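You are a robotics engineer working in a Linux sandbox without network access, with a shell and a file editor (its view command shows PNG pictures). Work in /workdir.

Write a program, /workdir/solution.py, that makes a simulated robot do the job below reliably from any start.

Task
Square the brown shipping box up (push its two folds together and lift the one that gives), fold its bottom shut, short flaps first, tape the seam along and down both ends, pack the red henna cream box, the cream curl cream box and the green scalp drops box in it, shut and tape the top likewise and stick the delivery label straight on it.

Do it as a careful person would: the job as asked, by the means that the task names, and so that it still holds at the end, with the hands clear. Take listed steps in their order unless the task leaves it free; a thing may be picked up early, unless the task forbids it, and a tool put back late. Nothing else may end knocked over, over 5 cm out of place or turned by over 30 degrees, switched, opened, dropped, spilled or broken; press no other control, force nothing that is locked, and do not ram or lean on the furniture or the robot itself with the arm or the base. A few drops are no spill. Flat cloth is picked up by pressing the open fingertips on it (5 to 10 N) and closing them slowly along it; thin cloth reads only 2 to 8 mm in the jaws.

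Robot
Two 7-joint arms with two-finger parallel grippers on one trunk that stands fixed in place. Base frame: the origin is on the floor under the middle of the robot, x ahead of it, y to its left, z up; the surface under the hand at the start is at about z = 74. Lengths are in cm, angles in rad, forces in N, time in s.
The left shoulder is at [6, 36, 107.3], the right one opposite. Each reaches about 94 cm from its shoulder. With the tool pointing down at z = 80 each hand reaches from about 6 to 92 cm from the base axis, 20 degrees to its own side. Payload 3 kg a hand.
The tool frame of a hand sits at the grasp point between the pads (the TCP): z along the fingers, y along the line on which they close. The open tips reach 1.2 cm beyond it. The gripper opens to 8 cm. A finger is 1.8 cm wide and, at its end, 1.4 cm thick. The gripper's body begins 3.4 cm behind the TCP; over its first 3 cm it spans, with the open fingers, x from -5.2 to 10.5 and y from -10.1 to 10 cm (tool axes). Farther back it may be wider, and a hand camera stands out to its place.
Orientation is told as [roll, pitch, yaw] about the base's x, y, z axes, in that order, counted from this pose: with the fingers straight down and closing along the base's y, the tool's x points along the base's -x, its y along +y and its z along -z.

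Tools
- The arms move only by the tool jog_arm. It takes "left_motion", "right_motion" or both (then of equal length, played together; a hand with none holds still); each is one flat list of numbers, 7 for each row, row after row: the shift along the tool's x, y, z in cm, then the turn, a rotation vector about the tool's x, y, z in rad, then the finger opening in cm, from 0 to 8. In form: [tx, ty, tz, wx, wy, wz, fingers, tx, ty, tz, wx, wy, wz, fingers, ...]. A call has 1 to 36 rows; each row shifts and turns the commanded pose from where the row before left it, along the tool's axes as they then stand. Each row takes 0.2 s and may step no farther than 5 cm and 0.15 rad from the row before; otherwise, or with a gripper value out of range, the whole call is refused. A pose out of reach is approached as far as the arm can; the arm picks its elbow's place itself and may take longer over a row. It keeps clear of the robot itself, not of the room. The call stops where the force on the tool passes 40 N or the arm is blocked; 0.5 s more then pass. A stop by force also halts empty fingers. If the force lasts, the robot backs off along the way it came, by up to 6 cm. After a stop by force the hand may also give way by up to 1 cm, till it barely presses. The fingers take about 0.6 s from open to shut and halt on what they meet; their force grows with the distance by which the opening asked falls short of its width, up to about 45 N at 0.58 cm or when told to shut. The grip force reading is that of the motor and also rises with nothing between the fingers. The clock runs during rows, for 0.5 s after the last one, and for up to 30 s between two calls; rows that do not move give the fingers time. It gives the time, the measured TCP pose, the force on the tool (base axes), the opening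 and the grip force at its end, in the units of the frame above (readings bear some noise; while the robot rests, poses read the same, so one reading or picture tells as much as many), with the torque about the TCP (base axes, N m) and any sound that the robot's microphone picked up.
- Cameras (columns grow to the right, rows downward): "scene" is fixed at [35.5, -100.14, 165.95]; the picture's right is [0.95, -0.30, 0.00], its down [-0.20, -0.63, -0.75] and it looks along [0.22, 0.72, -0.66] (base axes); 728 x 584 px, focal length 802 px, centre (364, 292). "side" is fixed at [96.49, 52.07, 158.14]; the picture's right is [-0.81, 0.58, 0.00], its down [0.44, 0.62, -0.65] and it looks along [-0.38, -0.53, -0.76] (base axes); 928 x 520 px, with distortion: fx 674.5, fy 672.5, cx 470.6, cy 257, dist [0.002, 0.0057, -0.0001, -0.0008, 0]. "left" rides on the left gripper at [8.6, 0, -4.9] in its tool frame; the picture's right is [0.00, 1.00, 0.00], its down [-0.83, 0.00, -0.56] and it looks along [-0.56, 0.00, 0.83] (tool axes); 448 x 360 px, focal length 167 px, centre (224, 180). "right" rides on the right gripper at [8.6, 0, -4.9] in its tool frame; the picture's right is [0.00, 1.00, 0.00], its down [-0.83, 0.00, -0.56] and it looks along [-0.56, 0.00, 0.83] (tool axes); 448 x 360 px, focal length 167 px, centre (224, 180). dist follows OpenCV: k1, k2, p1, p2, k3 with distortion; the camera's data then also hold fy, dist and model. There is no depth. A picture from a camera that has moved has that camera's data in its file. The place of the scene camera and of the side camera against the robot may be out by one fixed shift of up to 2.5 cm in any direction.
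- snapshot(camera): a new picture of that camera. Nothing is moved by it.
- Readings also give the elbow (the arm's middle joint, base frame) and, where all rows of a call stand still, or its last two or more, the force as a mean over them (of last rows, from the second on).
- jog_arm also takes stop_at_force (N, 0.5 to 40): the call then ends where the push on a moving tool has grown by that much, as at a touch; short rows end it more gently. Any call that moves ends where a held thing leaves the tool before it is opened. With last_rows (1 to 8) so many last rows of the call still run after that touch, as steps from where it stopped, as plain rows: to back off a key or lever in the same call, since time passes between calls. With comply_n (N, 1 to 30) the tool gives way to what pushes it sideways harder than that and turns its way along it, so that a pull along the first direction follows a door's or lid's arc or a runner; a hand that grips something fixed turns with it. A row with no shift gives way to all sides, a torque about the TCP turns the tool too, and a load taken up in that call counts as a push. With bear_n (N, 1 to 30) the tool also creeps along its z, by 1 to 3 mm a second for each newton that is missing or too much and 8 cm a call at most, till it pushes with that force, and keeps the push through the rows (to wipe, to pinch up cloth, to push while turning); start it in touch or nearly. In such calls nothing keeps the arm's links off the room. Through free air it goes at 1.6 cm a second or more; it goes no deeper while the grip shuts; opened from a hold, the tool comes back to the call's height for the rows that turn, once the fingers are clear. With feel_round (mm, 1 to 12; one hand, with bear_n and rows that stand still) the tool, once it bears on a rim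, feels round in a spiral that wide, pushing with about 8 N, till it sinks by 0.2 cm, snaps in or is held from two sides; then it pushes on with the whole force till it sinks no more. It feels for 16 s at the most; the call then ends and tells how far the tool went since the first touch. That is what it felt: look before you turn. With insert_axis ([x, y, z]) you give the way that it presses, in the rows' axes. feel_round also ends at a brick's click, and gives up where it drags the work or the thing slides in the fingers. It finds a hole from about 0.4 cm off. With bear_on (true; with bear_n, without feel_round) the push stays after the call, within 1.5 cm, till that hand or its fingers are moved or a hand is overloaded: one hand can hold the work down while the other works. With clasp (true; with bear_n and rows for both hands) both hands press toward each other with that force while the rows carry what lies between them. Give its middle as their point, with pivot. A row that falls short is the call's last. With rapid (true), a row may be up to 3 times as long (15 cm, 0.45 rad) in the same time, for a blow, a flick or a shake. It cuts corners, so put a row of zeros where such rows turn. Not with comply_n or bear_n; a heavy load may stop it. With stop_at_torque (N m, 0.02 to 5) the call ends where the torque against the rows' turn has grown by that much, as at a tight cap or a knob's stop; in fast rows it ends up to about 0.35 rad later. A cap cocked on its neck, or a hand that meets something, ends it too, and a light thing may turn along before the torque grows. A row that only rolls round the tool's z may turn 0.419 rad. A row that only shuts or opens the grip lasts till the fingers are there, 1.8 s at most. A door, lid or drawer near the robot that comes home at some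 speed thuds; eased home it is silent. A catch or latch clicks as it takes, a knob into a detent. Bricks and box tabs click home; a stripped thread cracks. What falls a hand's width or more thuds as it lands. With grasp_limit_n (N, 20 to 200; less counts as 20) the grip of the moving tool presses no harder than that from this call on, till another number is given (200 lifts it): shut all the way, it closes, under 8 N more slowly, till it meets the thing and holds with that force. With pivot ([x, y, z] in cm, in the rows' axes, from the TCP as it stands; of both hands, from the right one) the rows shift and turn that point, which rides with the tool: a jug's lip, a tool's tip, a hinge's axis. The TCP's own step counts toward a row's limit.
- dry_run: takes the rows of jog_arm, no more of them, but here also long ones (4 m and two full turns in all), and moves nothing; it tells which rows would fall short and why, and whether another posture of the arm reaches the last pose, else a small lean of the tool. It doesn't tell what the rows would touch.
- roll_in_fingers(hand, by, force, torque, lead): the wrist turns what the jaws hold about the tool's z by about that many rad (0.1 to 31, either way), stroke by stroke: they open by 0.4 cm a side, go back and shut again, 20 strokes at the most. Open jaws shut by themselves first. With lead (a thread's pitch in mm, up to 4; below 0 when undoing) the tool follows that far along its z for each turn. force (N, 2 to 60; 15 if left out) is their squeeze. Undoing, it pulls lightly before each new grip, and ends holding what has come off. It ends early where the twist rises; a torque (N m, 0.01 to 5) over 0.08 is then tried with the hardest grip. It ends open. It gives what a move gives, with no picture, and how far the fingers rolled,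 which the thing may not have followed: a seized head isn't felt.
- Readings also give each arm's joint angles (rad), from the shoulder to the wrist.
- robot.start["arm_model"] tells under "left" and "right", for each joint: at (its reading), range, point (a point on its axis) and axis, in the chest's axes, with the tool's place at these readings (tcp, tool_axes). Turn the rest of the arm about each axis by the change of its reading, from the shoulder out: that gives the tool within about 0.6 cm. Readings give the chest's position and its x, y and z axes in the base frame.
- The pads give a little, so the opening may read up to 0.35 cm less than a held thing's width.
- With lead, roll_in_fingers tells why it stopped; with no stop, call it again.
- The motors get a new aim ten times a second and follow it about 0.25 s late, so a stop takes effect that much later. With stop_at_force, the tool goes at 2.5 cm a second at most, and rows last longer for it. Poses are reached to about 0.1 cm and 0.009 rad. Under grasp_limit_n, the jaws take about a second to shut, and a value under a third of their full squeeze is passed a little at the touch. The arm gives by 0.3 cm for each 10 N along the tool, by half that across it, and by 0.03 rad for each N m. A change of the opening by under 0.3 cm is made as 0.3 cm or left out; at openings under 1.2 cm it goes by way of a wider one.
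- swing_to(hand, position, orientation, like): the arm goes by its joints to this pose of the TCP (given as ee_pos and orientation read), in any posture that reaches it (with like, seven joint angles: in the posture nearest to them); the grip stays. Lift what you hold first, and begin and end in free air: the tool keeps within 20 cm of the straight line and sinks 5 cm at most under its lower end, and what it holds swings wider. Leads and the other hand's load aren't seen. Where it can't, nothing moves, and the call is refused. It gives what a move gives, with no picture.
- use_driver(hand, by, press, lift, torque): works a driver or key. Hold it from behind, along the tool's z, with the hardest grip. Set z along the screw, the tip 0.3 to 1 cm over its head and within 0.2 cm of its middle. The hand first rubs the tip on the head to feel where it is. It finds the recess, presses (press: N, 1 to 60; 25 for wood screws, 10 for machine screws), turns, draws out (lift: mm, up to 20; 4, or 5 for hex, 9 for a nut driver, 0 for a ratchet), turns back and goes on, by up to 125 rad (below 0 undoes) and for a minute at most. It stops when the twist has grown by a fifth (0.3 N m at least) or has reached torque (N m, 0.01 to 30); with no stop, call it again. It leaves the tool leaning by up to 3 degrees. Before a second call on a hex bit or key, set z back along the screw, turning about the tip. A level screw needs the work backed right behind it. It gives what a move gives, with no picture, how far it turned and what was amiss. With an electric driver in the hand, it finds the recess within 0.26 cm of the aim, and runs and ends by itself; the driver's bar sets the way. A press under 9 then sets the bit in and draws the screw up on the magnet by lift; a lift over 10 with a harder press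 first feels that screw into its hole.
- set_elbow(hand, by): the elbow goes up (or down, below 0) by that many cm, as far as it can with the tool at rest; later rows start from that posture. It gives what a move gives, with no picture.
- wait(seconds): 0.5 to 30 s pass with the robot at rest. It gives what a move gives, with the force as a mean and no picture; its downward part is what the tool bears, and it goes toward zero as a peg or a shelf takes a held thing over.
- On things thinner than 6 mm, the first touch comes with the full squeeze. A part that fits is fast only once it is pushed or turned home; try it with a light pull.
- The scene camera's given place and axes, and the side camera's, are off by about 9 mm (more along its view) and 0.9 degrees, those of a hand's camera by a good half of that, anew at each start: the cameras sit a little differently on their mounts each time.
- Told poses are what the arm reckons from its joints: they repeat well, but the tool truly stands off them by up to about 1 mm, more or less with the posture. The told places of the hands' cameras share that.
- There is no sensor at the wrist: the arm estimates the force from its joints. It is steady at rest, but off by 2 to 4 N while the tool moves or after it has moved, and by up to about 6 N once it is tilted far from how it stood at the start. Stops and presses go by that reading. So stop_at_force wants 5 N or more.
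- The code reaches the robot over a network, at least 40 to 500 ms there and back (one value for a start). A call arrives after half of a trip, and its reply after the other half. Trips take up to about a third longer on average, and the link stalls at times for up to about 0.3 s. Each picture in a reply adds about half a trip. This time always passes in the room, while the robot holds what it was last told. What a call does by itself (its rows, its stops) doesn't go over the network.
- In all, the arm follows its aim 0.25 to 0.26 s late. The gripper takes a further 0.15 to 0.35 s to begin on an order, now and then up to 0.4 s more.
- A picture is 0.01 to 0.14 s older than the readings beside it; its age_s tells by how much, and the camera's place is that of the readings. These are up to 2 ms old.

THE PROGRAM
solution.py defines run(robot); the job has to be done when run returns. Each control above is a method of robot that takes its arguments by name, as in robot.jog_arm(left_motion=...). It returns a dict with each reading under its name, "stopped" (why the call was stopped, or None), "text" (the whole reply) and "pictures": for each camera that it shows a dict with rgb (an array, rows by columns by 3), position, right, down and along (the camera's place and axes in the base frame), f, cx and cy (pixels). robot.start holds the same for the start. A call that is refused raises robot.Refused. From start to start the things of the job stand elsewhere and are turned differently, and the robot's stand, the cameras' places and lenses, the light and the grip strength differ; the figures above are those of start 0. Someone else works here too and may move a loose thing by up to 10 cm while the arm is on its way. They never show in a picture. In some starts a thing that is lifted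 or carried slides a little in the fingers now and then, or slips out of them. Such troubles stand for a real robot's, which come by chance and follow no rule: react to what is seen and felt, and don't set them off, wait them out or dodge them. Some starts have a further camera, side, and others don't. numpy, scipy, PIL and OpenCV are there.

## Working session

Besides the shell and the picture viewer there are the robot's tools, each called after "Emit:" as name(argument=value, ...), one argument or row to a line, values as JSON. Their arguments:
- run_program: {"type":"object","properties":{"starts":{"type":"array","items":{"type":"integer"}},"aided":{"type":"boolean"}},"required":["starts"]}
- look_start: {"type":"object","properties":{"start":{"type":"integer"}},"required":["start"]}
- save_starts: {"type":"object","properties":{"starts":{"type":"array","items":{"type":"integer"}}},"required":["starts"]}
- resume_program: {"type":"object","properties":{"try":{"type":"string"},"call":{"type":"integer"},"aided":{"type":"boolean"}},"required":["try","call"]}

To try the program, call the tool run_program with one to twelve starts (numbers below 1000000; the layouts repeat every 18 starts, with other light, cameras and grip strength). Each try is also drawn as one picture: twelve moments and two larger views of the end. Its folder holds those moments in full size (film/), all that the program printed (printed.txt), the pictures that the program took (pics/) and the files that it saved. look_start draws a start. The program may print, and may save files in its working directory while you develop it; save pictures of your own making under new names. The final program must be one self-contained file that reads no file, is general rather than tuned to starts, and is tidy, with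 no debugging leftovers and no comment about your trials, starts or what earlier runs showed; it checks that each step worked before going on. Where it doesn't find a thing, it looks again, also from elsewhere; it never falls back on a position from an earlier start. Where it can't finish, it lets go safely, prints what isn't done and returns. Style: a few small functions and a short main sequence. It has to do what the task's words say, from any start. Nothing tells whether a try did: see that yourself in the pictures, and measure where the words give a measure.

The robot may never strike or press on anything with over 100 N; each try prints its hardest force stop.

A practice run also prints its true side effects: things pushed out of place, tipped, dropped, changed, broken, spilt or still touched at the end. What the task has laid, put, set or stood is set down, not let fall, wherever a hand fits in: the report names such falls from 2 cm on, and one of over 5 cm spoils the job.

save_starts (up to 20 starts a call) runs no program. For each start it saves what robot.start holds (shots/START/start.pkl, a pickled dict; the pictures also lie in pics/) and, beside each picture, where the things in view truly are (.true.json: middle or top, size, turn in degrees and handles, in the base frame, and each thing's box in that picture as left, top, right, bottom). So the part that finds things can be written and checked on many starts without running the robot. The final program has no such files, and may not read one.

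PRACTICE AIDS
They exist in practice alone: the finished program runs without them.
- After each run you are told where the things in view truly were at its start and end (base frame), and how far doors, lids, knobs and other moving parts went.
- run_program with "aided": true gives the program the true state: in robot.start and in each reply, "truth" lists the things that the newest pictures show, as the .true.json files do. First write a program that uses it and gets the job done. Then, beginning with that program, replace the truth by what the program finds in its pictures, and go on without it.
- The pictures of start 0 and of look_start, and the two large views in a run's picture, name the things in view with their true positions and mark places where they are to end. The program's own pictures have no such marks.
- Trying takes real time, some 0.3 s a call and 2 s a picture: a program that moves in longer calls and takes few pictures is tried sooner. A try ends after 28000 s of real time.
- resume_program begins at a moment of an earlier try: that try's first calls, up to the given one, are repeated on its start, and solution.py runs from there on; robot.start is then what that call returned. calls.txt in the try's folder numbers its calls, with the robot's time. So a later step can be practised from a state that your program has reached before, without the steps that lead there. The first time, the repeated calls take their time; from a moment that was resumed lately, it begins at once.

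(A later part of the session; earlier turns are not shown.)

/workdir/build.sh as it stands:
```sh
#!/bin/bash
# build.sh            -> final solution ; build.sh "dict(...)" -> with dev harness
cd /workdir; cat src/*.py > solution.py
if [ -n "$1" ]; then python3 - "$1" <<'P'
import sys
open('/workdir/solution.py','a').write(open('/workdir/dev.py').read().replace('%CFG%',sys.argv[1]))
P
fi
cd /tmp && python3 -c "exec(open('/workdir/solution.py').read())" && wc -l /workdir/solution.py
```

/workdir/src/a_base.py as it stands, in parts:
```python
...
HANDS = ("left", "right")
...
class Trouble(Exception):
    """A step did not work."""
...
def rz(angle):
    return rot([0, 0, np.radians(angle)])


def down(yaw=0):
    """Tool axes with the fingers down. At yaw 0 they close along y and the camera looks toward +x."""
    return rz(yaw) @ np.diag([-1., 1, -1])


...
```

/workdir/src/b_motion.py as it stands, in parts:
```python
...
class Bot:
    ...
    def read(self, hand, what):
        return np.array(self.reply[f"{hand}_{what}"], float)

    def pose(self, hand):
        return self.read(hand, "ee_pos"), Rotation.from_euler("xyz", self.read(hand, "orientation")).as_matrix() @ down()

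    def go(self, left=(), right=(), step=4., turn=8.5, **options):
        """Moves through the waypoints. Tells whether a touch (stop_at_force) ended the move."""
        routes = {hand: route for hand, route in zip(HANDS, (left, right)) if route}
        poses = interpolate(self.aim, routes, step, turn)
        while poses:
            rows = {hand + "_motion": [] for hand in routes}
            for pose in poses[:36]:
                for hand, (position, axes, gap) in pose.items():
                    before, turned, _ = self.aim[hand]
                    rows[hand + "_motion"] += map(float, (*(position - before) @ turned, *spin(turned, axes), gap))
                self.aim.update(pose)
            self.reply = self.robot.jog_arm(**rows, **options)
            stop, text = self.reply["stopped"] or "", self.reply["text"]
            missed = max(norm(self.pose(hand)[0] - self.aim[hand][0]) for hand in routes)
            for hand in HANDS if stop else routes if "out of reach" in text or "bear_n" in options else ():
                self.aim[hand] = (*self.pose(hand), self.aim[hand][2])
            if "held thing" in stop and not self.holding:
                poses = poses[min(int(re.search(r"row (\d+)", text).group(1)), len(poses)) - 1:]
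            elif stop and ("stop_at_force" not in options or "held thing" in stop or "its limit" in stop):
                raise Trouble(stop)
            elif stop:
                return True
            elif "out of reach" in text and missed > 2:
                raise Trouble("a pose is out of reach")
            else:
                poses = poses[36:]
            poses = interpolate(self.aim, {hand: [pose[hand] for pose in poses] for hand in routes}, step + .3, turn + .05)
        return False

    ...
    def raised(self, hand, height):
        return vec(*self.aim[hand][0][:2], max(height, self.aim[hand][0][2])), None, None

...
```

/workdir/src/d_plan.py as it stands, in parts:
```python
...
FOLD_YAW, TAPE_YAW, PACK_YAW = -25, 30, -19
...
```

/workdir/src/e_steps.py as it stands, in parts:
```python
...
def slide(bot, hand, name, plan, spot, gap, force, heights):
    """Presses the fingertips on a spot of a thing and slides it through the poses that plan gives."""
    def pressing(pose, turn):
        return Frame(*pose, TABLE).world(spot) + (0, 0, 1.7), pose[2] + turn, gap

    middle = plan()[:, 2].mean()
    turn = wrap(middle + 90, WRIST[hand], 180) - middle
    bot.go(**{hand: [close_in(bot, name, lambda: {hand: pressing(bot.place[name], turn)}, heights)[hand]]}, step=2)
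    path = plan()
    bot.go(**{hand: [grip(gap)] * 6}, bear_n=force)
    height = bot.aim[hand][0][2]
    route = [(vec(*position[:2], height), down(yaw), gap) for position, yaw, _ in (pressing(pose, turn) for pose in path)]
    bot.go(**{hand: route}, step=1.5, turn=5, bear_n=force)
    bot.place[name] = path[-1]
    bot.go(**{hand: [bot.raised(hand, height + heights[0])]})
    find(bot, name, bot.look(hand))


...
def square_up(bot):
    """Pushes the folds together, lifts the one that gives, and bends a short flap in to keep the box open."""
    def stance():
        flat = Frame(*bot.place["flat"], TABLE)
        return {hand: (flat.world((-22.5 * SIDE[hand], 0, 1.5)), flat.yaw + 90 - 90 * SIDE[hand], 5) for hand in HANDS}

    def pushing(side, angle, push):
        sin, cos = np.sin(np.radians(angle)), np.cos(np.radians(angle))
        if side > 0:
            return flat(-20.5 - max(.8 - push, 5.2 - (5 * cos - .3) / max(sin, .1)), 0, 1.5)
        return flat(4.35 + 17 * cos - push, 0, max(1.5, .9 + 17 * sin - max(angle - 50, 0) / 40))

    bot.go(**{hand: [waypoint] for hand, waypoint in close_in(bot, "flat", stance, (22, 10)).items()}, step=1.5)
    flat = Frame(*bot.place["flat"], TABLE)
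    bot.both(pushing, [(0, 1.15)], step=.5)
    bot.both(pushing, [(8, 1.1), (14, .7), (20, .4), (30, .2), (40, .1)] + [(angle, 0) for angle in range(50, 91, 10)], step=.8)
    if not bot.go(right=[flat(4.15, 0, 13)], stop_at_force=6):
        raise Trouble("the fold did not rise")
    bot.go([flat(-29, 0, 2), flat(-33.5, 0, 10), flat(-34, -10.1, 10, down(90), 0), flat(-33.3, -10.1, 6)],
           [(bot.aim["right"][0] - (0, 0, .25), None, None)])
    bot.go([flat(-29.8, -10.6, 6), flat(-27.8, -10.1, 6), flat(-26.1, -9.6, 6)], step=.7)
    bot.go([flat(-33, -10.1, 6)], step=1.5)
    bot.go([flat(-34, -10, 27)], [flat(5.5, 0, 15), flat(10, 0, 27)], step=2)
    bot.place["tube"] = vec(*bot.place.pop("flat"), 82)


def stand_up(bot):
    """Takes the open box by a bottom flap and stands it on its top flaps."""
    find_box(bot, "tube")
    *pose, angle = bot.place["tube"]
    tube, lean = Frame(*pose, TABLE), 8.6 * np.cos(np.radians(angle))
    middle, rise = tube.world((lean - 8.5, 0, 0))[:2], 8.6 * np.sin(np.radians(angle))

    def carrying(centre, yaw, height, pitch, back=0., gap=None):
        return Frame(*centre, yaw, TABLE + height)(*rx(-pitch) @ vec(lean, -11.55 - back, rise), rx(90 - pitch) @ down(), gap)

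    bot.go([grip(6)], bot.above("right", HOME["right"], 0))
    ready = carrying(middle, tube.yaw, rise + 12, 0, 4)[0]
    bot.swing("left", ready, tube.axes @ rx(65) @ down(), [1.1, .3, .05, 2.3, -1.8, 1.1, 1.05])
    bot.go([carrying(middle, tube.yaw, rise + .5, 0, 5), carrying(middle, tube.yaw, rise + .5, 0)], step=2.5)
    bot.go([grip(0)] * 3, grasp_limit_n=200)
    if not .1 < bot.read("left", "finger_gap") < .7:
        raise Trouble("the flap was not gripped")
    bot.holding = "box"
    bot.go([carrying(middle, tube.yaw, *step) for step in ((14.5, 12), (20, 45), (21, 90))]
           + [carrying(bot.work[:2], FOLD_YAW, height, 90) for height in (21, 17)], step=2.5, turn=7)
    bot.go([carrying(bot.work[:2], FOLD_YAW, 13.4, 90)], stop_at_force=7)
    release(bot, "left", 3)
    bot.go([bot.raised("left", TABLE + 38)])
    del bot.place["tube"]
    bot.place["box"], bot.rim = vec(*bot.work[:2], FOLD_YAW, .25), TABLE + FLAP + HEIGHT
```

Emit:
run_program(
  starts=[0,5],
  aided=true,
)

```text
start 0: the program ran to its end; ended at 151 s after 68 calls; force stops 0; side effects: order carton back bottom is still touched; picture: runs/050_start0/film.png
truly, at the start (base frame, cm): brown shipping box middle [58.4, -13.1, 74.2], turned -175.0 degrees; red henna cream box middle [56.9, 7.7, 75.8], turned -102.0 degrees; brown shipping box inside top [58.0, -8.7, 82.8], turned -175.0 degrees; cream curl cream box middle [54.7, 16.5, 75.9], turned -81.0 degrees; green scalp drops box middle [60.2, 32.4, 75.8], turned 177.0 degrees; delivery label middle [75.4, 3.5, 81.5], turned -58.0 degrees; brown shipping box left top flap middle [62.6, -21.8, 74.9], turned to 0.0 degrees (shut 90.0, open 0.0); brown shipping box front top flap middle [59.2, -22.5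, 74.2], turned to 0.0 degrees (shut 90.0, open 0.0); brown shipping box left wall middle [61.9, -12.9, 74.9], turned to 2.0 degrees (shut 90.0, open 0.0); brown shipping box back top flap middle [42.2, -23.9, 75.2], turned to 0.0 degrees (shut 90.0, open 0.0); brown shipping box right top flap middle [38.7, -23.7, 74.5], turned to -0.0 degrees (shut 90.0, open 0.0); brown shipping box back wall middle [41.5, -14.5, 75.2], turned to 178.0 degrees (shut 90.0, open 0.0); brown shipping box left bottom flap middle [61.2, -3.9, 74.9], turned to 0.0 degrees (shut 90.0, open 0.0); label feeder middle [77.6, 4.8, 77.7], turned -58.0 degrees; brown shipping box front bottom flap middle [57.6, -3.8, 74.2], turned to 0.0 degrees (shut 90.0, open 0.0); red tape gun middle [67.0, -59.2, 76.9], turned 2.0 degrees
truly, at the end (base frame, cm): brown shipping box middle [49.4, -10.5, 92.9], turned -93.0 degrees; red henna cream box middle [45.9, 25.0, 75.8], turned 120.0 degrees; brown shipping box inside top [57.6, -10.9, 98.2], turned -93.0 degrees; cream curl cream box middle [54.7, 16.5, 75.9], turned -81.0 degrees; green scalp drops box middle [60.2, 32.4, 75.8], turned 177.0 degrees; delivery label middle [75.4, 3.5, 81.5], turned -58.0 degrees; brown shipping box back bottom flap middle [65.3, -15.7, 103.8], turned to -3.0 degrees (shut 90.0, open 0.0); brown shipping box back wall middle [65.9, -15.6, 94.5], turned to 104.7 degrees (shut 90.0, open 0.0); brown shipping box right bottom flap middle [56.2, -25.3, 102.5], turned to -0.0 degrees (shut 90.0, open 0.0); brown shipping box left bottom flap middle [57.0, -2.7, 102.3], turned to 25.0 degrees (shut 90.0, open 0.0); brown shipping box right wall middle [57.1, -25.2, 93.5], turned to 75.3 degrees (shut 90.0, open 0.0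); brown shipping box front bottom flap middle [48.2, -10.5, 102.2], turned to -4.6 degrees (shut 90.0, open 0.0); brown shipping box left wall middle [58.3, -0.9, 93.8], turned to 75.3 degrees (shut 90.0, open 0.0); brown shipping box back top flap middle [66.8, -15.6, 85.1], turned to 0.0 degrees (shut 90.0, open 0.0); brown shipping box right top flap middle [57.9, -25.2, 84.6], turned to -0.0 degrees (shut 90.0, open 0.0); brown shipping box left top flap middle [59.2, -0.9, 84.9], turned to 1.5 degrees (shut 90.0, open 0.0)
truly, parts that move: brown shipping box left top flap turns from 90 (shut) to 0 (open) degrees: 0 at the start, 0 to 2 on the way, 1.5 at the end; brown shipping box front top flap turns from 90 (shut) to 0 (open) degrees: 0 at the start, 0 to 0 on the way, 0 at the end; brown shipping box left wall turns from 90 (shut) to 0 (open) degrees: 2 at the start, 2 to 91.9 on the way, 75.3 at the end; brown shipping box back top flap turns from 90 (shut) to 0 (open) degrees: 0 at the start, 0 to 0 on the way, 0 at the end; brown shipping box right top flap turns from 90 (shut) to 0 (open) degrees: -0 at the start, -0 to -0 on the way, -0 at the end; brown shipping box back wall turns from 90 (shut) to 0 (open) degrees: 178 at the start, 88.1 to 178 on the way, 104.7 at the end; brown shipping box left bottom flap turns from 90 (shut) to 0 (open) degrees: 0 at the start, 0 to 54.2 on the way, 25 at the end; brown shipping box front bottom flap turns from 90 (shut) to 0 (open) degrees: 0 at the start, -4.6 to 0.1 on the way, -4.6 at the end
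FAILED 3 standing the box call 66 Trouble('a pose is out of reach')

start 5: the program ran to its end; ended at 131 s after 73 calls; force stops 1, the hardest at 206 N; side effects: none; picture: runs/050_start5/film.png
truly, at the start (base frame, cm): brown shipping box middle [61.1, -17.3, 74.2], turned -90.0 degrees; red henna cream box middle [50.0, 9.5, 75.8], turned 6.0 degrees; brown shipping box inside top [56.6, -17.3, 82.8], turned -90.0 degrees; cream curl cream box middle [69.6, 15.2, 75.9], turned 118.0 degrees; green scalp drops box middle [64.3, 30.7, 75.8], turned 115.0 degrees; delivery label middle [85.9, 1.9, 81.5], turned -88.0 degrees; brown shipping box left bottom flap middle [52.0, -13.9, 74.9], turned to 0.0 degrees (shut 90.0, open 0.0); brown shipping box front bottom flap middle [51.7, -17.4, 74.2], turned to 0.0 degrees (shut 90.0, open 0.0); brown shipping box left wall middle [61.0, -13.8, 74.9], turned to 2.0 degrees (shut 90.0, open 0.0); brown shipping box back bottom flap middle [51.8, -34.4, 75.2], turned to 0.0 degrees (shut 90.0, open 0.0); brown shipping box left top flap middle [70.0, -13.7, 74.9], turned to 0.0 degrees (shut 90.0, open 0.0); brown shipping box back wall middle [61.2, -34.3, 75.2], turned to 178.0 degrees (shut 90.0, open 0.0); brown shipping box front top flap middle [70.5, -17.2, 74.2], turned to 0.0 degrees (shut 90.0, open 0.0); brown shipping box right bottom flap middle [52.2, -37.9, 74.5], turned to -0.0 degrees (shut 90.0, open 0.0); brown shipping box right wall middle [61.2, -37.8, 74.5], turned to 2.0 degrees (shut 90.0, open 0.0); brown shipping box back top flap middle [70.6, -34.2, 75.2], turned to 0.0 degrees (shut 90.0, open 0.0)
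truly, at the end (base frame, cm): red henna cream box middle [52.0, 20.7, 75.8], turned 0.0 degrees; brown shipping box inside top [55.8, -3.7, 82.8], turned -95.0 degrees; cream curl cream box middle [69.6, 15.2, 75.9], turned 118.0 degrees; green scalp drops box middle [64.3, 30.7, 75.8], turned 115.0 degrees; delivery label middle [85.9, 1.9, 81.5], turned -88.0 degrees; brown shipping box back bottom flap middle [49.4, -18.6, 81.7], turned to 0.0 degrees (shut 90.0, open 0.0); brown shipping box right bottom flap middle [49.4, -23.0, 77.8], turned to -0.0 degrees (shut 90.0, open 0.0); brown shipping box back wall middle [58.8, -19.5, 81.7], turned to 155.1 degrees (shut 90.0, open 0.0); brown shipping box right wall middle [58.4, -23.8, 77.8], turned to 24.9 degrees (shut 90.0, open 0.0); brown shipping box front bottom flap middle [50.9, -3.2, 74.2], turned to -0.0 degrees (shut 90.0, open 0.0); brown shipping box left bottom flap middle [51.6, 1.1, 78.1], turned to 0.0 degrees (shut 90.0, open 0.0); brown shipping box back top flap middle [68.1, -20.3, 81.7], turned to 0.0 degrees (shut 90.0, open 0.0); brown shipping box right top flap middle [67.3, -24.6, 77.8], turned to -0.0 degrees (shut 90.0, open 0.0); brown shipping box left wall middle [60.6, 0.2, 78.1], turned to 24.9 degrees (shut 90.0, open 0.0); brown shipping box front top flap middle [69.5, -5.0, 74.2], turned to 0.0 degrees (shut 90.0, open 0.0); brown shipping box left top flap middle [69.6, -0.6, 78.1], turned to 0.0 degrees (shut 90.0, open 0.0)
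truly, parts that move: brown shipping box left bottom flap turns from 90 (shut) to 0 (open) degrees: 0 at the start, 0 to 0 on the way, 0 at the end; brown shipping box front bottom flap turns from 90 (shut) to 0 (open) degrees: 0 at the start, 0 to 0 on the way, -0 at the end; brown shipping box left wall turns from 90 (shut) to 0 (open) degrees: 2 at the start, 2 to 85.6 on the way, 24.9 at the end; brown shipping box back bottom flap turns from 90 (shut) to 0 (open) degrees: 0 at the start, 0 to 0 on the way, 0 at the end; brown shipping box left top flap turns from 90 (shut) to 0 (open) degrees: 0 at the start, 0 to 0 on the way, 0 at the end; brown shipping box back wall turns from 90 (shut) to 0 (open) degrees: 178 at the start, 94.4 to 178 on the way, 155.1 at the end; brown shipping box front top flap turns from 90 (shut) to 0 (open) degrees: 0 at the start, 0 to 0 on the way, 0 at the end; brown shipping box right bottom flap turns from 90 (shut) to 0 (open) degrees: -0 at the start, -0 to -0 on the way, -0 at the end
FAILED 3 standing the box call 71 Trouble('stopped in row 6 (left hand): the force on the tool passed its limit at 206 N (the readings are from after the stop); the commanded pose is n
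```

```bash
cd /workdir && sed -n '/^#3[3-9]/,$p' runs/050_start0/log.txt | cut -c1-260; echo; sed -n '/^== 2/,$p' runs/050_start5/log.txt | cut -c1-240
```

```text
#33 close_in:607 jog_  |r 46.7,-14.1,101.1 e 0,-0.1,0 F 0,2,0 g8.0 || W=2 B 58.4,-13.1,74.2 y-175 t0
#34 close_in:608 snap right
    fit flat 49.8,-13.8,-175.7 q0.81 err -0.11,0.05,-0.15 t0.1
#35 close_in:607 jog_  |r 46.8,-14.1,91.1 e 0,0,0 F 1,0,1 g8.0
#36 close_in:608 snap right
    fit flat 50.0,-13.8,-175.7 q0.68 err 0.03,0.04,-0.19 t0.0
#37 slide:624 jog_  |r 47.0,-14.1,77.1 e 0.1,0,0 F 0,0,0 g8.0
#38 slide:626 jog_  |r 47.0,-14.1,76.5 e 0.1,0,-0.6 F -2,-1,13 g8.0
#39 slide:629 jog_  |r 56.9,-26.1,76.5 e -0.1,-0.1,0 F -5,-1,13 g8.0 || W=2 B 57.0,-14.6,74.2 y-91 t0
#40 slide:631 jog_  |r 57.0,-26.1,100.1 e 0.2,0,-0.5 F 1,1,-1 g8.0
#41 slide:632 snap right
    fit flat 56.7,-23.1,-91.6 q0.80 err -0.17,-0.01,-0.46 t0.0
== 2 squaring up call 41 t 86
#42 close_in:604 jog_  |l 47.9,25.0,108.0 e -0.1,0,0 F -1,1,0 g6.8 |r 57.0,-26.0,100.1 e 0.1,0,-0.5 F 1,2,-1 g8.0
#43 close_in:607 jog_  |l 57.3,-0.6,97.4 e 0,0,-0.1 F -2,0,0 g5.0 |r 56.1,-45.5,97.1 e 0.1,0.1,-0.4 F 0,0,0 g5.0
#44 close_in:608 snap left
#45 close_in:608 snap right
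    fit flat 56.8,-23.0,-91.5 q0.68 err -0.10,0.05,-0.36 t0.0
#46 close_in:607 jog_  |l 57.3,-0.5,85.5 e -0.1,0,0 F -1,0,0 g5.0 |r 56.2,-45.5,85.1 e 0,0,-0.4 F 0,3,0 g5.0
#47 close_in:608 snap left
#48 close_in:608 snap right
    fit flat 56.7,-22.7,-91.5 q0.43 err -0.12,0.35,-0.38 t0.0
    fit flat 56.8,-22.7,-91.6 q0.42 err -0.10,0.37,-0.47 t0.1
#49 square_up:712 jog_  |l 57.4,-0.2,75.4 e 0,0,-0.1 F -2,1,0 g5.0 |r 56.1,-45.1,75.2 e -0.1,0.1,-0.3 F 1,1,6 g5.0
#50 square_up:714 jog_  |l 57.5,-1.4,75.5 e 0.2,1.2,0 F -4,29,6 g5.0 |r 56.1,-44.1,75.2 e -0.1,-1.2,-0.3 F -1,-27,0 g5.0 || W=2 B 57.3,-14.2,74.2 y-92 t0
#51 square_up:715 jog_  |l 57.6,3.4,75.6 e 0.2,0.3,0.1 F -1,10,7 g5.0 |r 56.8,-27.9,90.7 e 0.1,-0.1,-0.2 F -1,-5,5 g5.0 || W=87 B 57.2,-13.7,74.2 y-92 t0
#52 square_up:715 jog_  |l 57.6,3.6,75.6 e 0.1,0.3,0.1 F -3,9,5 g5.0 |r 56.8,-27.1,90.8 e 0.1,0,-0.1 F 0,-4,6 g5.0 || W=90 B 57.2,-13.8,74.2 y-91 t0
#53 square_up:716 jog_  |r 56.8,-27.0,90.8 e 0.1,-0.2,3.8 F 1,-1,3 g5.0 !! stopped in row 1 (right hand): F changed by as much as was asked
#54 square_up:718 jog_  |l 47.6,10.8,80.0 e 0,-0.1,0 F 0,0,0 g0.0 |r 56.8,-27.0,90.7 e 0,0,0.2 F 2,0,10 g5.0
#55 square_up:720 jog_  |l 47.9,3.7,79.8 e 0,0.1,-0.2 F -4,5,-1 g0.0 || W=92 bb=-4 lb=54 B 57.3,-13.9,74.6 y-92 t2
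#56 square_up:721 jog_  |l 47.6,10.4,80.0 e 0.1,-0.1,0 F -1,0,0 g0.0 || W=81 fb=-2 lb=25 lt=2 B 57.5,-11.1,74.2 y-93 t1
#57 square_up:722 jog_  |l 47.7,11.3,101.0 e 0,-0.2,0 F -1,-1,0 g0.0 |r 56.4,-32.8,100.9 e -0.1,-0.1,-0.1 F 1,0,-1 g5.0 || W=76 fb=-4 lb=25 B 57.5,-11.1,74.4 y-93 t2
== 3 standing the box call 57 t 127
#58 watch:757 jog_  |l 47.8,11.3,106.5 e 0,-0.2,0 F 0,1,-1 g0.0 |r 56.4,-32.8,106.3 e -0.1,-0.1,-0.2 F 0,2,2 g5.0
#59 watch:758 jog_  |l 54.0,7.0,110.5 e 0,-0.3,0 F -2,2,0 g7.9 |r 53.9,-35.8,110.4 e -0.1,0,-0.1 F 1,1,0 g8.0 || W=76 lb=25 B 57.5,-11.1,74.4 y-93 t2
#60 watch:761 snap left
#61 watch:761 snap right
    TRUE tube 57.06,-19.59,-93.00,75.90
#62 stand_up:736 jog_  |l 54.0,7.0,110.5 e 0,-0.3,0 F -3,1,0 g6.0 |r 47.9,-48.1,107.9 e -0.1,-0.1,-0.1 F 1,3,2 g8.0
#63 stand_up:738 swin  |l 41.7,-14.5,102.7 e  F -2,2,-3 g6.0 || W=76 fb=-4 lb=25 B 57.5,-11.1,74.4 y-93 t2
#64 stand_up:739 jog_  |l 45.7,-14.6,91.2 e 0,0.1,0 F -3,4,-2 g6.0
#65 stand_up:740 jog_  |l 45.8,-14.6,91.3 e 0.1,0.1,0.1 F -2,4,0 g0.3 || W=76 bb=2 fb=-4 lb=25 B 57.5,-11.1,74.4 y-93 t2
#66 stand_up:744 jog_  |l 65.2,-15.6,106.6 e 9.7,-7.3,4.1 F -1,2,-0 g0.3 q0.7,1.0,0.2,0.5,-0.2,1.6,-0.9 !! left hand out of reach, approached as far as the arm can: row 16 (row 16: the arm is stretched; short by 0.5 cm and 0.035 rad) || W=75 bb=-3 fb=-5 lb=25 
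go:149 <- stand_up:744 <- <lambda>:1108 <- run:1108 Trouble('a pose is out of reach')
#67 run:1112 snap scene
#68 run:1112 snap side || W=75 bb=-3 fb=-5 lb=25 B 49.4,-10.5,92.9 y-93 t84

== 2 squaring up call 46 t 78
#47 close_in:604 jog_  |l 48.0,25.1,108.0 e 0,0.1,0 F -1,-1,0 g7.0 |r 57.9,-26.0,99.9 e -0.1,0.1,-0.7 F 0,1,0 g8.0
#48 close_in:607 jog_  |l 60.2,-0.7,97.5 e 0,0,0 F 0,-2,1 g5.0 |r 56.1,-45.4,96.8 e -0.2,0.1,-0.7 F 0,1,0 g5.0
#49 close_in:608 snap left
#50 close_in:608 snap right
    fit flat 58.2,-23.3,-94.9 q0.63 err 0.02,-0.26,0.36 t0.1
#51 close_in:607 jog_  |l 60.1,-0.9,85.5 e -0.1,0,0 F -1,0,2 g5.0 |r 56.0,-45.7,84.8 e -0.2,0,-0.7 F -1,0,0 g5.0
#52 close_in:608 snap left
#53 close_in:608 snap right
    fit flat 58.2,-23.9,-94.9 q0.44 err -0.01,-0.81,0.36 t0.1
    fit flat 58.3,-23.4,-95.0 q0.40 err 0.06,-0.31,0.25 t0.1
#54 square_up:712 jog_  |l 60.2,-1.0,75.5 e -0.1,-0.1,0 F -2,1,0 g5.0 |r 55.9,-45.7,75.3 e -0.4,0.1,-0.2 F -3,1,11 g5.0
#55 square_up:714 jog_  |l 60.2,-2.4,75.5 e 0.2,0.9,0 F 0,20,3 g5.1 |r 56.0,-44.7,75.3 e -0.4,-1.3,-0.2 F -4,-28,13 g5.0 || W=2 B 59.1,-15.1,74.2 y-96 t0
#56 square_up:715 jog_  |l 60.8,2.8,76.0 e 0.3,0.5,0.5 F -1,15,13 g5.0 |r 57.6,-28.7,90.6 e -0.2,-0.3,-0.3 F -3,-10,12 g5.0 || W=83 B 59.2,-13.5,74.2 y-95 t0
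#57 square_up:715 jog_  |l 60.8,3.1,76.0 e 0.2,0.6,0.5 F 1,15,12 g5.0 |r 57.7,-27.9,90.7 e -0.2,-0.2,-0.2 F -1,-8,12 g5.0 || W=85 B 59.2,-13.5,74.2 y-95 t0
#58 square_up:716 jog_  |r 57.7,-28.0,90.7 e -0.2,-0.5,3.7 F 1,-1,2 g5.0 !! stopped in row 1 (right hand): F changed by as much as was asked || W=86 B 59.2,-13.6,74.2 y-95 t0
#59 square_up:718 jog_  |l 51.1,10.6,79.9 e 0,-0.1,-0.1 F -1,0,2 g0.0 |r 57.7,-28.0,90.5 e 0,0,0 F 1,1,0 g5.0 || W=25 B 60.2,-4.1,74.2 y-95 t0
#60 square_up:720 jog_  |l 51.0,3.3,79.9 e 0,-0.2,-0.1 F 0,-1,2 g0.0
#61 square_up:721 jog_  |l 51.2,10.3,79.9 e 0.1,-0.1,-0.1 F 0,-3,1 g0.0
#62 square_up:722 jog_  |l 51.3,11.1,101.0 e 0,-0.3,0 F 0,-1,1 g0.0 |r 57.3,-33.3,101.0 e -0.1,0,0 F 0,1,-1 g5.0
== 3 standing the box call 62 t 115
#63 watch:757 jog_  |l 51.4,11.1,106.4 e 0.1,-0.3,-0.1 F 1,-1,0 g0.0 |r 57.3,-33.3,106.5 e -0.1,0,0 F -1,1,-2 g5.0
#64 watch:758 jog_  |l 56.1,6.2,110.4 e 0.1,-0.4,-0.1 F -1,0,0 g8.0 |r 55.9,-36.3,110.5 e -0.1,0.1,0 F 0,0,-0 g8.0
#65 watch:761 snap left || W=25
#66 watch:761 snap right
#67 measure_box:1096 snap side
#68 measure_box:1096 snap scene
    TRUE tube 59.46,-12.57,-95.00,24.90
#69 stand_up:736 jog_  |l 56.1,6.2,110.4 e 0.1,-0.4,-0.1 F -2,-1,2 g6.0 |r 48.0,-48.0,108.0 e 0,0,0 F 1,1,0 g8.0
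#70 stand_up:738 swin  |l 43.3,-18.3,93.2 e  F 0,-2,2 g6.0
#71 stand_up:739 jog_  |l 42.6,-18.3,83.7 e -4.7,0.3,1.9 F 1,-2,2 g6.0 !! stopped in row 6 (left hand): F passed its limit at 206 N (the readings are from after the stop)
go:145 <- stand_up:739 <- <lambda>:1108 <- run:1108 Trouble('stopped in row 6 (left hand): the force on the tool passed its limit at 206 N (the readings are from after the stop); the commanded pose is now the measured one')
#72 run:1112 snap scene
#73 run:1112 snap side
```

```bash
cd /workdir && python3 - <<'E'
p='/workdir/src/b_motion.py'; s=open(p).read()
s=s.replace('''            for hand in HANDS if stop else routes if "out of reach" in text or "bear_n" in options else ():
                self.aim[hand] = (*self.pose(hand), self.aim[hand][2])
''','''            self.take_pose(*(HANDS if stop else routes if "out of reach" in text else ()))
''')
s=s.replace('''        self.aim[hand] = (*self.pose(hand), self.aim[hand][2])
        if self.reply["stopped"]''','''        self.take_pose(hand)
        if self.reply["stopped"]''')
s=s.replace('''    def go(self''','''    def take_pose(self, *hands):
        """Goes on from where the hands are, after the robot has changed their aim by itself."""
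        for hand in hands:
            self.aim[hand] = (*self.pose(hand), self.aim[hand][2])

    def go(self''')
open(p,'w').write(s)
p='/workdir/src/e_steps.py'; s=open(p).read()
s=s.replace('''    bot.go(**{hand: [bot.raised(hand, height + heights[0])]})
''','''    bot.go(**{hand: [bot.raised(hand, height + heights[0])]})
    bot.take_pose(hand)
''')
s=s.replace("stance, (22, 10))","stance, (24, 16))")
a=s.index("    if not bot.go(right=[flat(4.15"); b=s.index("    bot.go([flat(-29.8")
s=s[:a]+'''    bot.go(right=[flat(4.15, 0, 13.7)], step=.5)
    bot.go([flat(-29, 0, 2), flat(-33.5, 0, 10), flat(-34, -10.1, 10, down(90), 0), flat(-33.3, -10.1, 6)])
'''+s[b:]
a=s.index("    bot.go([carrying(middle, tube.yaw, *step)"); b=s.index("    bot.go([carrying(bot.work[:2], FOLD_YAW, 13.4")
s=s[:a]+'''    upright = bot.work[:2] + ((rz(FOLD_YAW) - tube.axes) @ (lean, rise, 0))[:2]
    bot.go([carrying(middle, tube.yaw, 14.5, 12), carrying(.7 * middle + .3 * upright, tube.yaw, 21, 45),
            carrying(upright, tube.yaw, 22, 90), carrying(bot.work[:2], FOLD_YAW, 22, 90), carrying(bot.work[:2], FOLD_YAW, 16.5, 90)],
           step=2.5, turn=7)
'''+s[b:]
s=s.replace('''    tube, lean = Frame''','''    if angle < 62:
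        raise Trouble("the box did not stay open")
    tube, lean = Frame''')
open(p,'w').write(s)
E
./build.sh "dict()"
```

```text
1123 /workdir/solution.py
```

Emit:
run_program(
  starts=[0,5,13],
  aided=true,
)

```text
start 0: the program ran to its end; ended at 123 s after 57 calls; force stops 1, the hardest at 42 N; side effects: order carton back is still touched; order carton left bottom is still touched; picture: runs/051_start0/film.png
truly, at the start (base frame, cm): brown shipping box middle [58.4, -13.1, 74.2], turned -175.0 degrees; red henna cream box middle [56.9, 7.7, 75.8], turned -102.0 degrees; brown shipping box inside top [58.0, -8.7, 82.8], turned -175.0 degrees; cream curl cream box middle [54.7, 16.5, 75.9], turned -81.0 degrees; green scalp drops box middle [60.2, 32.4, 75.8], turned 177.0 degrees; delivery label middle [75.4, 3.5, 81.5], turned -58.0 degrees; brown shipping box left top flap middle [62.6, -21.8, 74.9], turned to 0.0 degrees (shut 90.0, open 0.0); brown shipping box front top flap middle [59.2, -22.5, 74.2], turned to 0.0 degrees (shut 90.0, open 0.0); brown shipping box left wall middle [61.9, -12.9, 74.9], turned to 2.0 degrees (shut 90.0, open 0.0); brown shipping box back top flap middle [42.2, -23.9, 75.2], turned to 0.0 degrees (shut 90.0, open 0.0); brown shipping box right top flap middle [38.7, -23.7, 74.5], turned to -0.0 degrees (shut 90.0, open 0.0); brown shipping box back wall middle [41.5, -14.5, 75.2], turned to 178.0 degrees (shut 90.0, open 0.0); brown shipping box left bottom flap middle [61.2, -3.9, 74.9], turned to 0.0 degrees (shut 90.0, open 0.0); label feeder middle [77.6, 4.8, 77.7], turned -58.0 degrees; brown shipping box front bottom flap middle [57.6, -3.8, 74.2], turned to 0.0 degrees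 (shut 90.0, open 0.0); red tape gun middle [67.0, -59.2, 76.9], turned 2.0 degrees
truly, at the end (base frame, cm): brown shipping box middle [57.2, -14.8, 74.2], turned -88.0 degrees; red henna cream box middle [45.9, 25.0, 75.8], turned 120.0 degrees; brown shipping box inside top [52.7, -14.9, 82.8], turned -88.0 degrees; cream curl cream box middle [54.7, 16.5, 75.9], turned -81.0 degrees; green scalp drops box middle [60.2, 32.4, 75.8], turned 177.0 degrees; delivery label middle [75.4, 3.5, 81.5], turned -58.0 degrees; brown shipping box right wall middle [57.6, -27.0, 82.9], turned to 89.5 degrees (shut 90.0, open 0.0); brown shipping box right bottom flap middle [48.6, -27.3, 82.8], turned to 0.0 degrees (shut 90.0, open 0.0); brown shipping box left bottom flap middle [47.9, -3.9, 82.9], turned to 12.4 degrees (shut 90.0, open 0.0); brown shipping box right top flap middle [66.6, -26.7, 82.8], turned to -0.0 degrees (shut 90.0, open 0.0); brown shipping box left wall middle [56.7, -2.6, 82.9], turned to 89.5 degrees (shut 90.0, open 0.0); brown shipping box back wall middle [57.2, -14.9, 91.5], turned to 90.5 degrees (shut 90.0, open 0.0); brown shipping box back bottom flap middle [47.8, -15.2, 91.6], turned to -1.0 degrees (shut 90.0, open 0.0); brown shipping box back top flap middle [66.6, -14.6, 91.5], turned to 0.1 degrees (shut 90.0, open 0.0); brown shipping box left top flap middle [65.7, -2.3, 82.9], turned to 0.0 degrees (shut 90.0, open 0.0); brown shipping box front bottom flap middle [47.8, -15.1, 74.2], turned to 0.0 degrees (shut 90.0, open 0.0)
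truly, parts that move: brown shipping box left top flap turns from 90 (shut) to 0 (open) degrees: 0 at the start, 0 to 0 on the way, 0 at the end; brown shipping box front top flap turns from 90 (shut) to 0 (open) degrees: 0 at the start, 0 to 0.1 on the way, 0.1 at the end; brown shipping box left wall turns from 90 (shut) to 0 (open) degrees: 2 at the start, 2 to 93.3 on the way, 89.5 at the end; brown shipping box back top flap turns from 90 (shut) to 0 (open) degrees: 0 at the start, 0 to 0.1 on the way, 0.1 at the end; brown shipping box right top flap turns from 90 (shut) to 0 (open) degrees: -0 at the start, -0 to -0 on the way, -0 at the end; brown shipping box back wall turns from 90 (shut) to 0 (open) degrees: 178 at the start, 86.7 to 178 on the way, 90.5 at the end; brown shipping box left bottom flap turns from 90 (shut) to 0 (open) degrees: 0 at the start, 0 to 12.4 on the way, 12.4 at the end; brown shipping box front bottom flap turns from 90 (shut) to 0 (open) degrees: 0 at the start, 0 to 0 on the way, 0 at the end
FAILED 2 squaring up call 55 Trouble('stopped in row 12 (right hand): the force on the tool passed its limit at 42 N (the readings are from after the stop); the commanded pose is

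start 5: the program ran to its end; ended at 69 s after 40 calls; force stops 1, the hardest at 40 N; side effects: order carton back is still touched; picture: runs/051_start5/film.png
truly, at the start (base frame, cm): brown shipping box middle [61.1, -17.3, 74.2], turned -90.0 degrees; red henna cream box middle [50.0, 9.5, 75.8], turned 6.0 degrees; brown shipping box inside top [56.6, -17.3, 82.8], turned -90.0 degrees; cream curl cream box middle [69.6, 15.2, 75.9], turned 118.0 degrees; green scalp drops box middle [64.3, 30.7, 75.8], turned 115.0 degrees; delivery label middle [85.9, 1.9, 81.5], turned -88.0 degrees; brown shipping box left bottom flap middle [52.0, -13.9, 74.9], turned to 0.0 degrees (shut 90.0, open 0.0); brown shipping box front bottom flap middle [51.7, -17.4, 74.2], turned to 0.0 degrees (shut 90.0, open 0.0); brown shipping box left wall middle [61.0, -13.8, 74.9], turned to 2.0 degrees (shut 90.0, open 0.0); brown shipping box back bottom flap middle [51.8, -34.4, 75.2], turned to 0.0 degrees (shut 90.0, open 0.0); brown shipping box left top flap middle [70.0, -13.7, 74.9], turned to 0.0 degrees (shut 90.0, open 0.0); brown shipping box back wall middle [61.2, -34.3, 75.2], turned to 178.0 degrees (shut 90.0, open 0.0); brown shipping box front top flap middle [70.5, -17.2, 74.2], turned to 0.0 degrees (shut 90.0, open 0.0); brown shipping box right bottom flap middle [52.2, -37.9, 74.5], turned to -0.0 degrees (shut 90.0, open 0.0); brown shipping box right wall middle [61.2, -37.8, 74.5], turned to 2.0 degrees (shut 90.0, open 0.0); brown shipping box back top flap middle [70.6, -34.2, 75.2], turned to 0.0 degrees (shut 90.0, open 0.0)
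truly, at the end (base frame, cm): brown shipping box middle [61.1, -17.3, 74.2], turned -90.0 degrees; red henna cream box middle [52.0, 20.6, 75.8], turned 0.0 degrees; brown shipping box inside top [56.6, -17.3, 82.8], turned -90.0 degrees; cream curl cream box middle [69.6, 15.2, 75.9], turned 118.0 degrees; green scalp drops box middle [64.3, 30.7, 75.8], turned 115.0 degrees; delivery label middle [85.9, 1.9, 81.5], turned -88.0 degrees; brown shipping box back wall middle [61.2, -34.3, 75.2], turned to 178.0 degrees (shut 90.0, open 0.0); brown shipping box right wall middle [61.2, -37.8, 74.5], turned to 2.0 degrees (shut 90.0, open 0.0); brown shipping box back top flap middle [70.6, -34.2, 75.2], turned to 0.0 degrees (shut 90.0, open 0.0); brown shipping box back bottom flap middle [51.8, -34.4, 75.2], turned to 0.0 degrees (shut 90.0, open 0.0); brown shipping box right top flap middle [70.2, -37.7, 74.5], turned to -0.0 degrees (shut 90.0, open 0.0); brown shipping box right bottom flap middle [52.2, -37.9, 74.5], turned to -0.0 degrees (shut 90.0, open 0.0); brown shipping box front top flap middle [70.4, -17.2, 74.2], turned to 0.0 degrees (shut 90.0, open 0.0); brown shipping box front bottom flap middle [51.7, -17.4, 74.2], turned to 0.0 degrees (shut 90.0, open 0.0); brown shipping box left wall middle [61.0, -13.8, 74.9], turned to 2.0 degrees (shut 90.0, open 0.0); brown shipping box left top flap middle [70.0, -13.7, 74.9], turned to 0.0 degrees (shut 90.0, open 0.0)
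truly, parts that move: brown shipping box left bottom flap turns from 90 (shut) to 0 (open) degrees: 0 at the start, 0 to 0 on the way, 0 at the end; brown shipping box front bottom flap turns from 90 (shut) to 0 (open) degrees: 0 at the start, 0 to 0 on the way, 0 at the end; brown shipping box left wall turns from 90 (shut) to 0 (open) degrees: 2 at the start, 2 to 2 on the way, 2 at the end; brown shipping box back bottom flap turns from 90 (shut) to 0 (open) degrees: 0 at the start, 0 to 0 on the way, 0 at the end; brown shipping box left top flap turns from 90 (shut) to 0 (open) degrees: 0 at the start, 0 to 0 on the way, 0 at the end; brown shipping box back wall turns from 90 (shut) to 0 (open) degrees: 178 at the start, 178 to 178 on the way, 178 at the end; brown shipping box front top flap turns from 90 (shut) to 0 (open) degrees: 0 at the start, 0 to 0 on the way, 0 at the end; brown shipping box right bottom flap turns from 90 (shut) to 0 (open) degrees: -0 at the start, -0 to -0 on the way, -0 at the end
FAILED 1 making room call 38 Trouble('stopped in row 3 (right hand): the force on the tool passed its limit at 40 N (the readings are from after the stop); the commanded pose is n

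start 13: the program ran to its end; ended at 130 s after 79 calls; force stops 1, the hardest at 42 N; side effects: order carton back is still touched; order carton left bottom is still touched; picture: runs/051_start13/film.png
truly, at the start (base frame, cm): brown shipping box middle [59.2, -21.8, 74.2], turned -1.0 degrees; red henna cream box middle [48.0, 1.5, 75.8], turned 91.0 degrees; brown shipping box inside top [59.1, -26.3, 82.8], turned -1.0 degrees; cream curl cream box middle [72.3, 10.1, 75.9], turned -93.0 degrees; green scalp drops box middle [49.9, 19.4, 75.8], turned -23.0 degrees; delivery label middle [68.7, -0.5, 81.5], turned -88.0 degrees; brown shipping box left wall middle [55.7, -21.8, 74.9], turned to 2.0 degrees (shut 90.0, open 0.0); brown shipping box left bottom flap middle [55.6, -30.8, 74.9], turned to 0.0 degrees (shut 90.0, open 0.0); brown shipping box front bottom flap middle [59.1, -31.2, 74.2], turned to 0.0 degrees (shut 90.0, open 0.0); brown shipping box left top flap middle [55.8, -12.8, 74.9], turned to 0.0 degrees (shut 90.0, open 0.0); brown shipping box front top flap middle [59.3, -12.5, 74.2], turned to 0.0 degrees (shut 90.0, open 0.0); brown shipping box back wall middle [76.2, -22.0, 75.2], turned to 178.0 degrees (shut 90.0, open 0.0); brown shipping box back bottom flap middle [76.1, -31.4, 75.2], turned to 0.0 degrees (shut 90.0, open 0.0); brown shipping box back top flap middle [76.3, -12.7, 75.2], turned to 0.0 degrees (shut 90.0, open 0.0); label feeder middle [71.3, -0.4, 77.7], turned -88.0 degrees; brown shipping box right bottom flap middle [79.6, -31.1, 74.5], turned to -0.0 degrees (shut 90.0, open 0.0)
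truly, at the end (base frame, cm): brown shipping box middle [51.4, -19.8, 74.2], turned -74.0 degrees; red henna cream box middle [61.0, 18.9, 75.8], turned -29.0 degrees; brown shipping box inside top [47.1, -21.1, 82.9], turned -74.0 degrees; cream curl cream box middle [72.3, 10.1, 75.9], turned -93.0 degrees; green scalp drops box middle [49.9, 19.4, 75.8], turned -23.0 degrees; delivery label middle [68.7, -0.5, 81.5], turned -88.0 degrees; brown shipping box right wall middle [54.9, -31.9, 82.9], turned to 87.5 degrees (shut 90.0, open 0.0); brown shipping box left bottom flap middle [39.9, -11.8, 82.8], turned to 12.5 degrees (shut 90.0, open 0.0); brown shipping box right bottom flap middle [46.2, -34.4, 82.8], turned to -0.1 degrees (shut 90.0, open 0.0); brown shipping box right top flap middle [63.5, -29.4, 82.8], turned to -0.0 degrees (shut 90.0, open 0.0); brown shipping box left wall middle [48.2, -8.5, 82.9], turned to 87.5 degrees (shut 90.0, open 0.0); brown shipping box back wall middle [51.6, -20.5, 91.5], turned to 92.5 degrees (shut 90.0, open 0.0); brown shipping box back bottom flap middle [42.6, -23.1, 91.5], turned to 0.0 degrees (shut 90.0, open 0.0); brown shipping box back top flap middle [60.6, -17.9, 91.5], turned to 0.0 degrees (shut 90.0, open 0.0); brown shipping box left top flap middle [56.8, -6.0, 82.9], turned to 0.0 degrees (shut 90.0, open 0.0); brown shipping box front bottom flap middle [42.4, -22.4, 74.2], turned to 0.1 degrees (shut 90.0, open 0.0)
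truly, parts that move: brown shipping box left wall turns from 90 (shut) to 0 (open) degrees: 2 at the start, 2 to 92.9 on the way, 87.5 at the end; brown shipping box left bottom flap turns from 90 (shut) to 0 (open) degrees: 0 at the start, 0 to 12.5 on the way, 12.5 at the end; brown shipping box front bottom flap turns from 90 (shut) to 0 (open) degrees: 0 at the start, 0 to 0.1 on the way, 0.1 at the end; brown shipping box left top flap turns from 90 (shut) to 0 (open) degrees: 0 at the start, 0 to 0 on the way, 0 at the end; brown shipping box front top flap turns from 90 (shut) to 0 (open) degrees: 0 at the start, 0 to 0.1 on the way, 0.1 at the end; brown shipping box back wall turns from 90 (shut) to 0 (open) degrees: 178 at the start, 87.1 to 178 on the way, 92.5 at the end; brown shipping box back bottom flap turns from 90 (shut) to 0 (open) degrees: 0 at the start, 0 to 0.4 on the way, 0 at the end; brown shipping box back top flap turns from 90 (shut) to 0 (open) degrees: 0 at the start, 0 to 0 on the way, 0 at the end
FAILED 2 squaring up call 77 Trouble('stopped in row 12 (right hand): the force on the tool passed its limit at 42 N (the readings are from after the stop); the commanded pose is
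```

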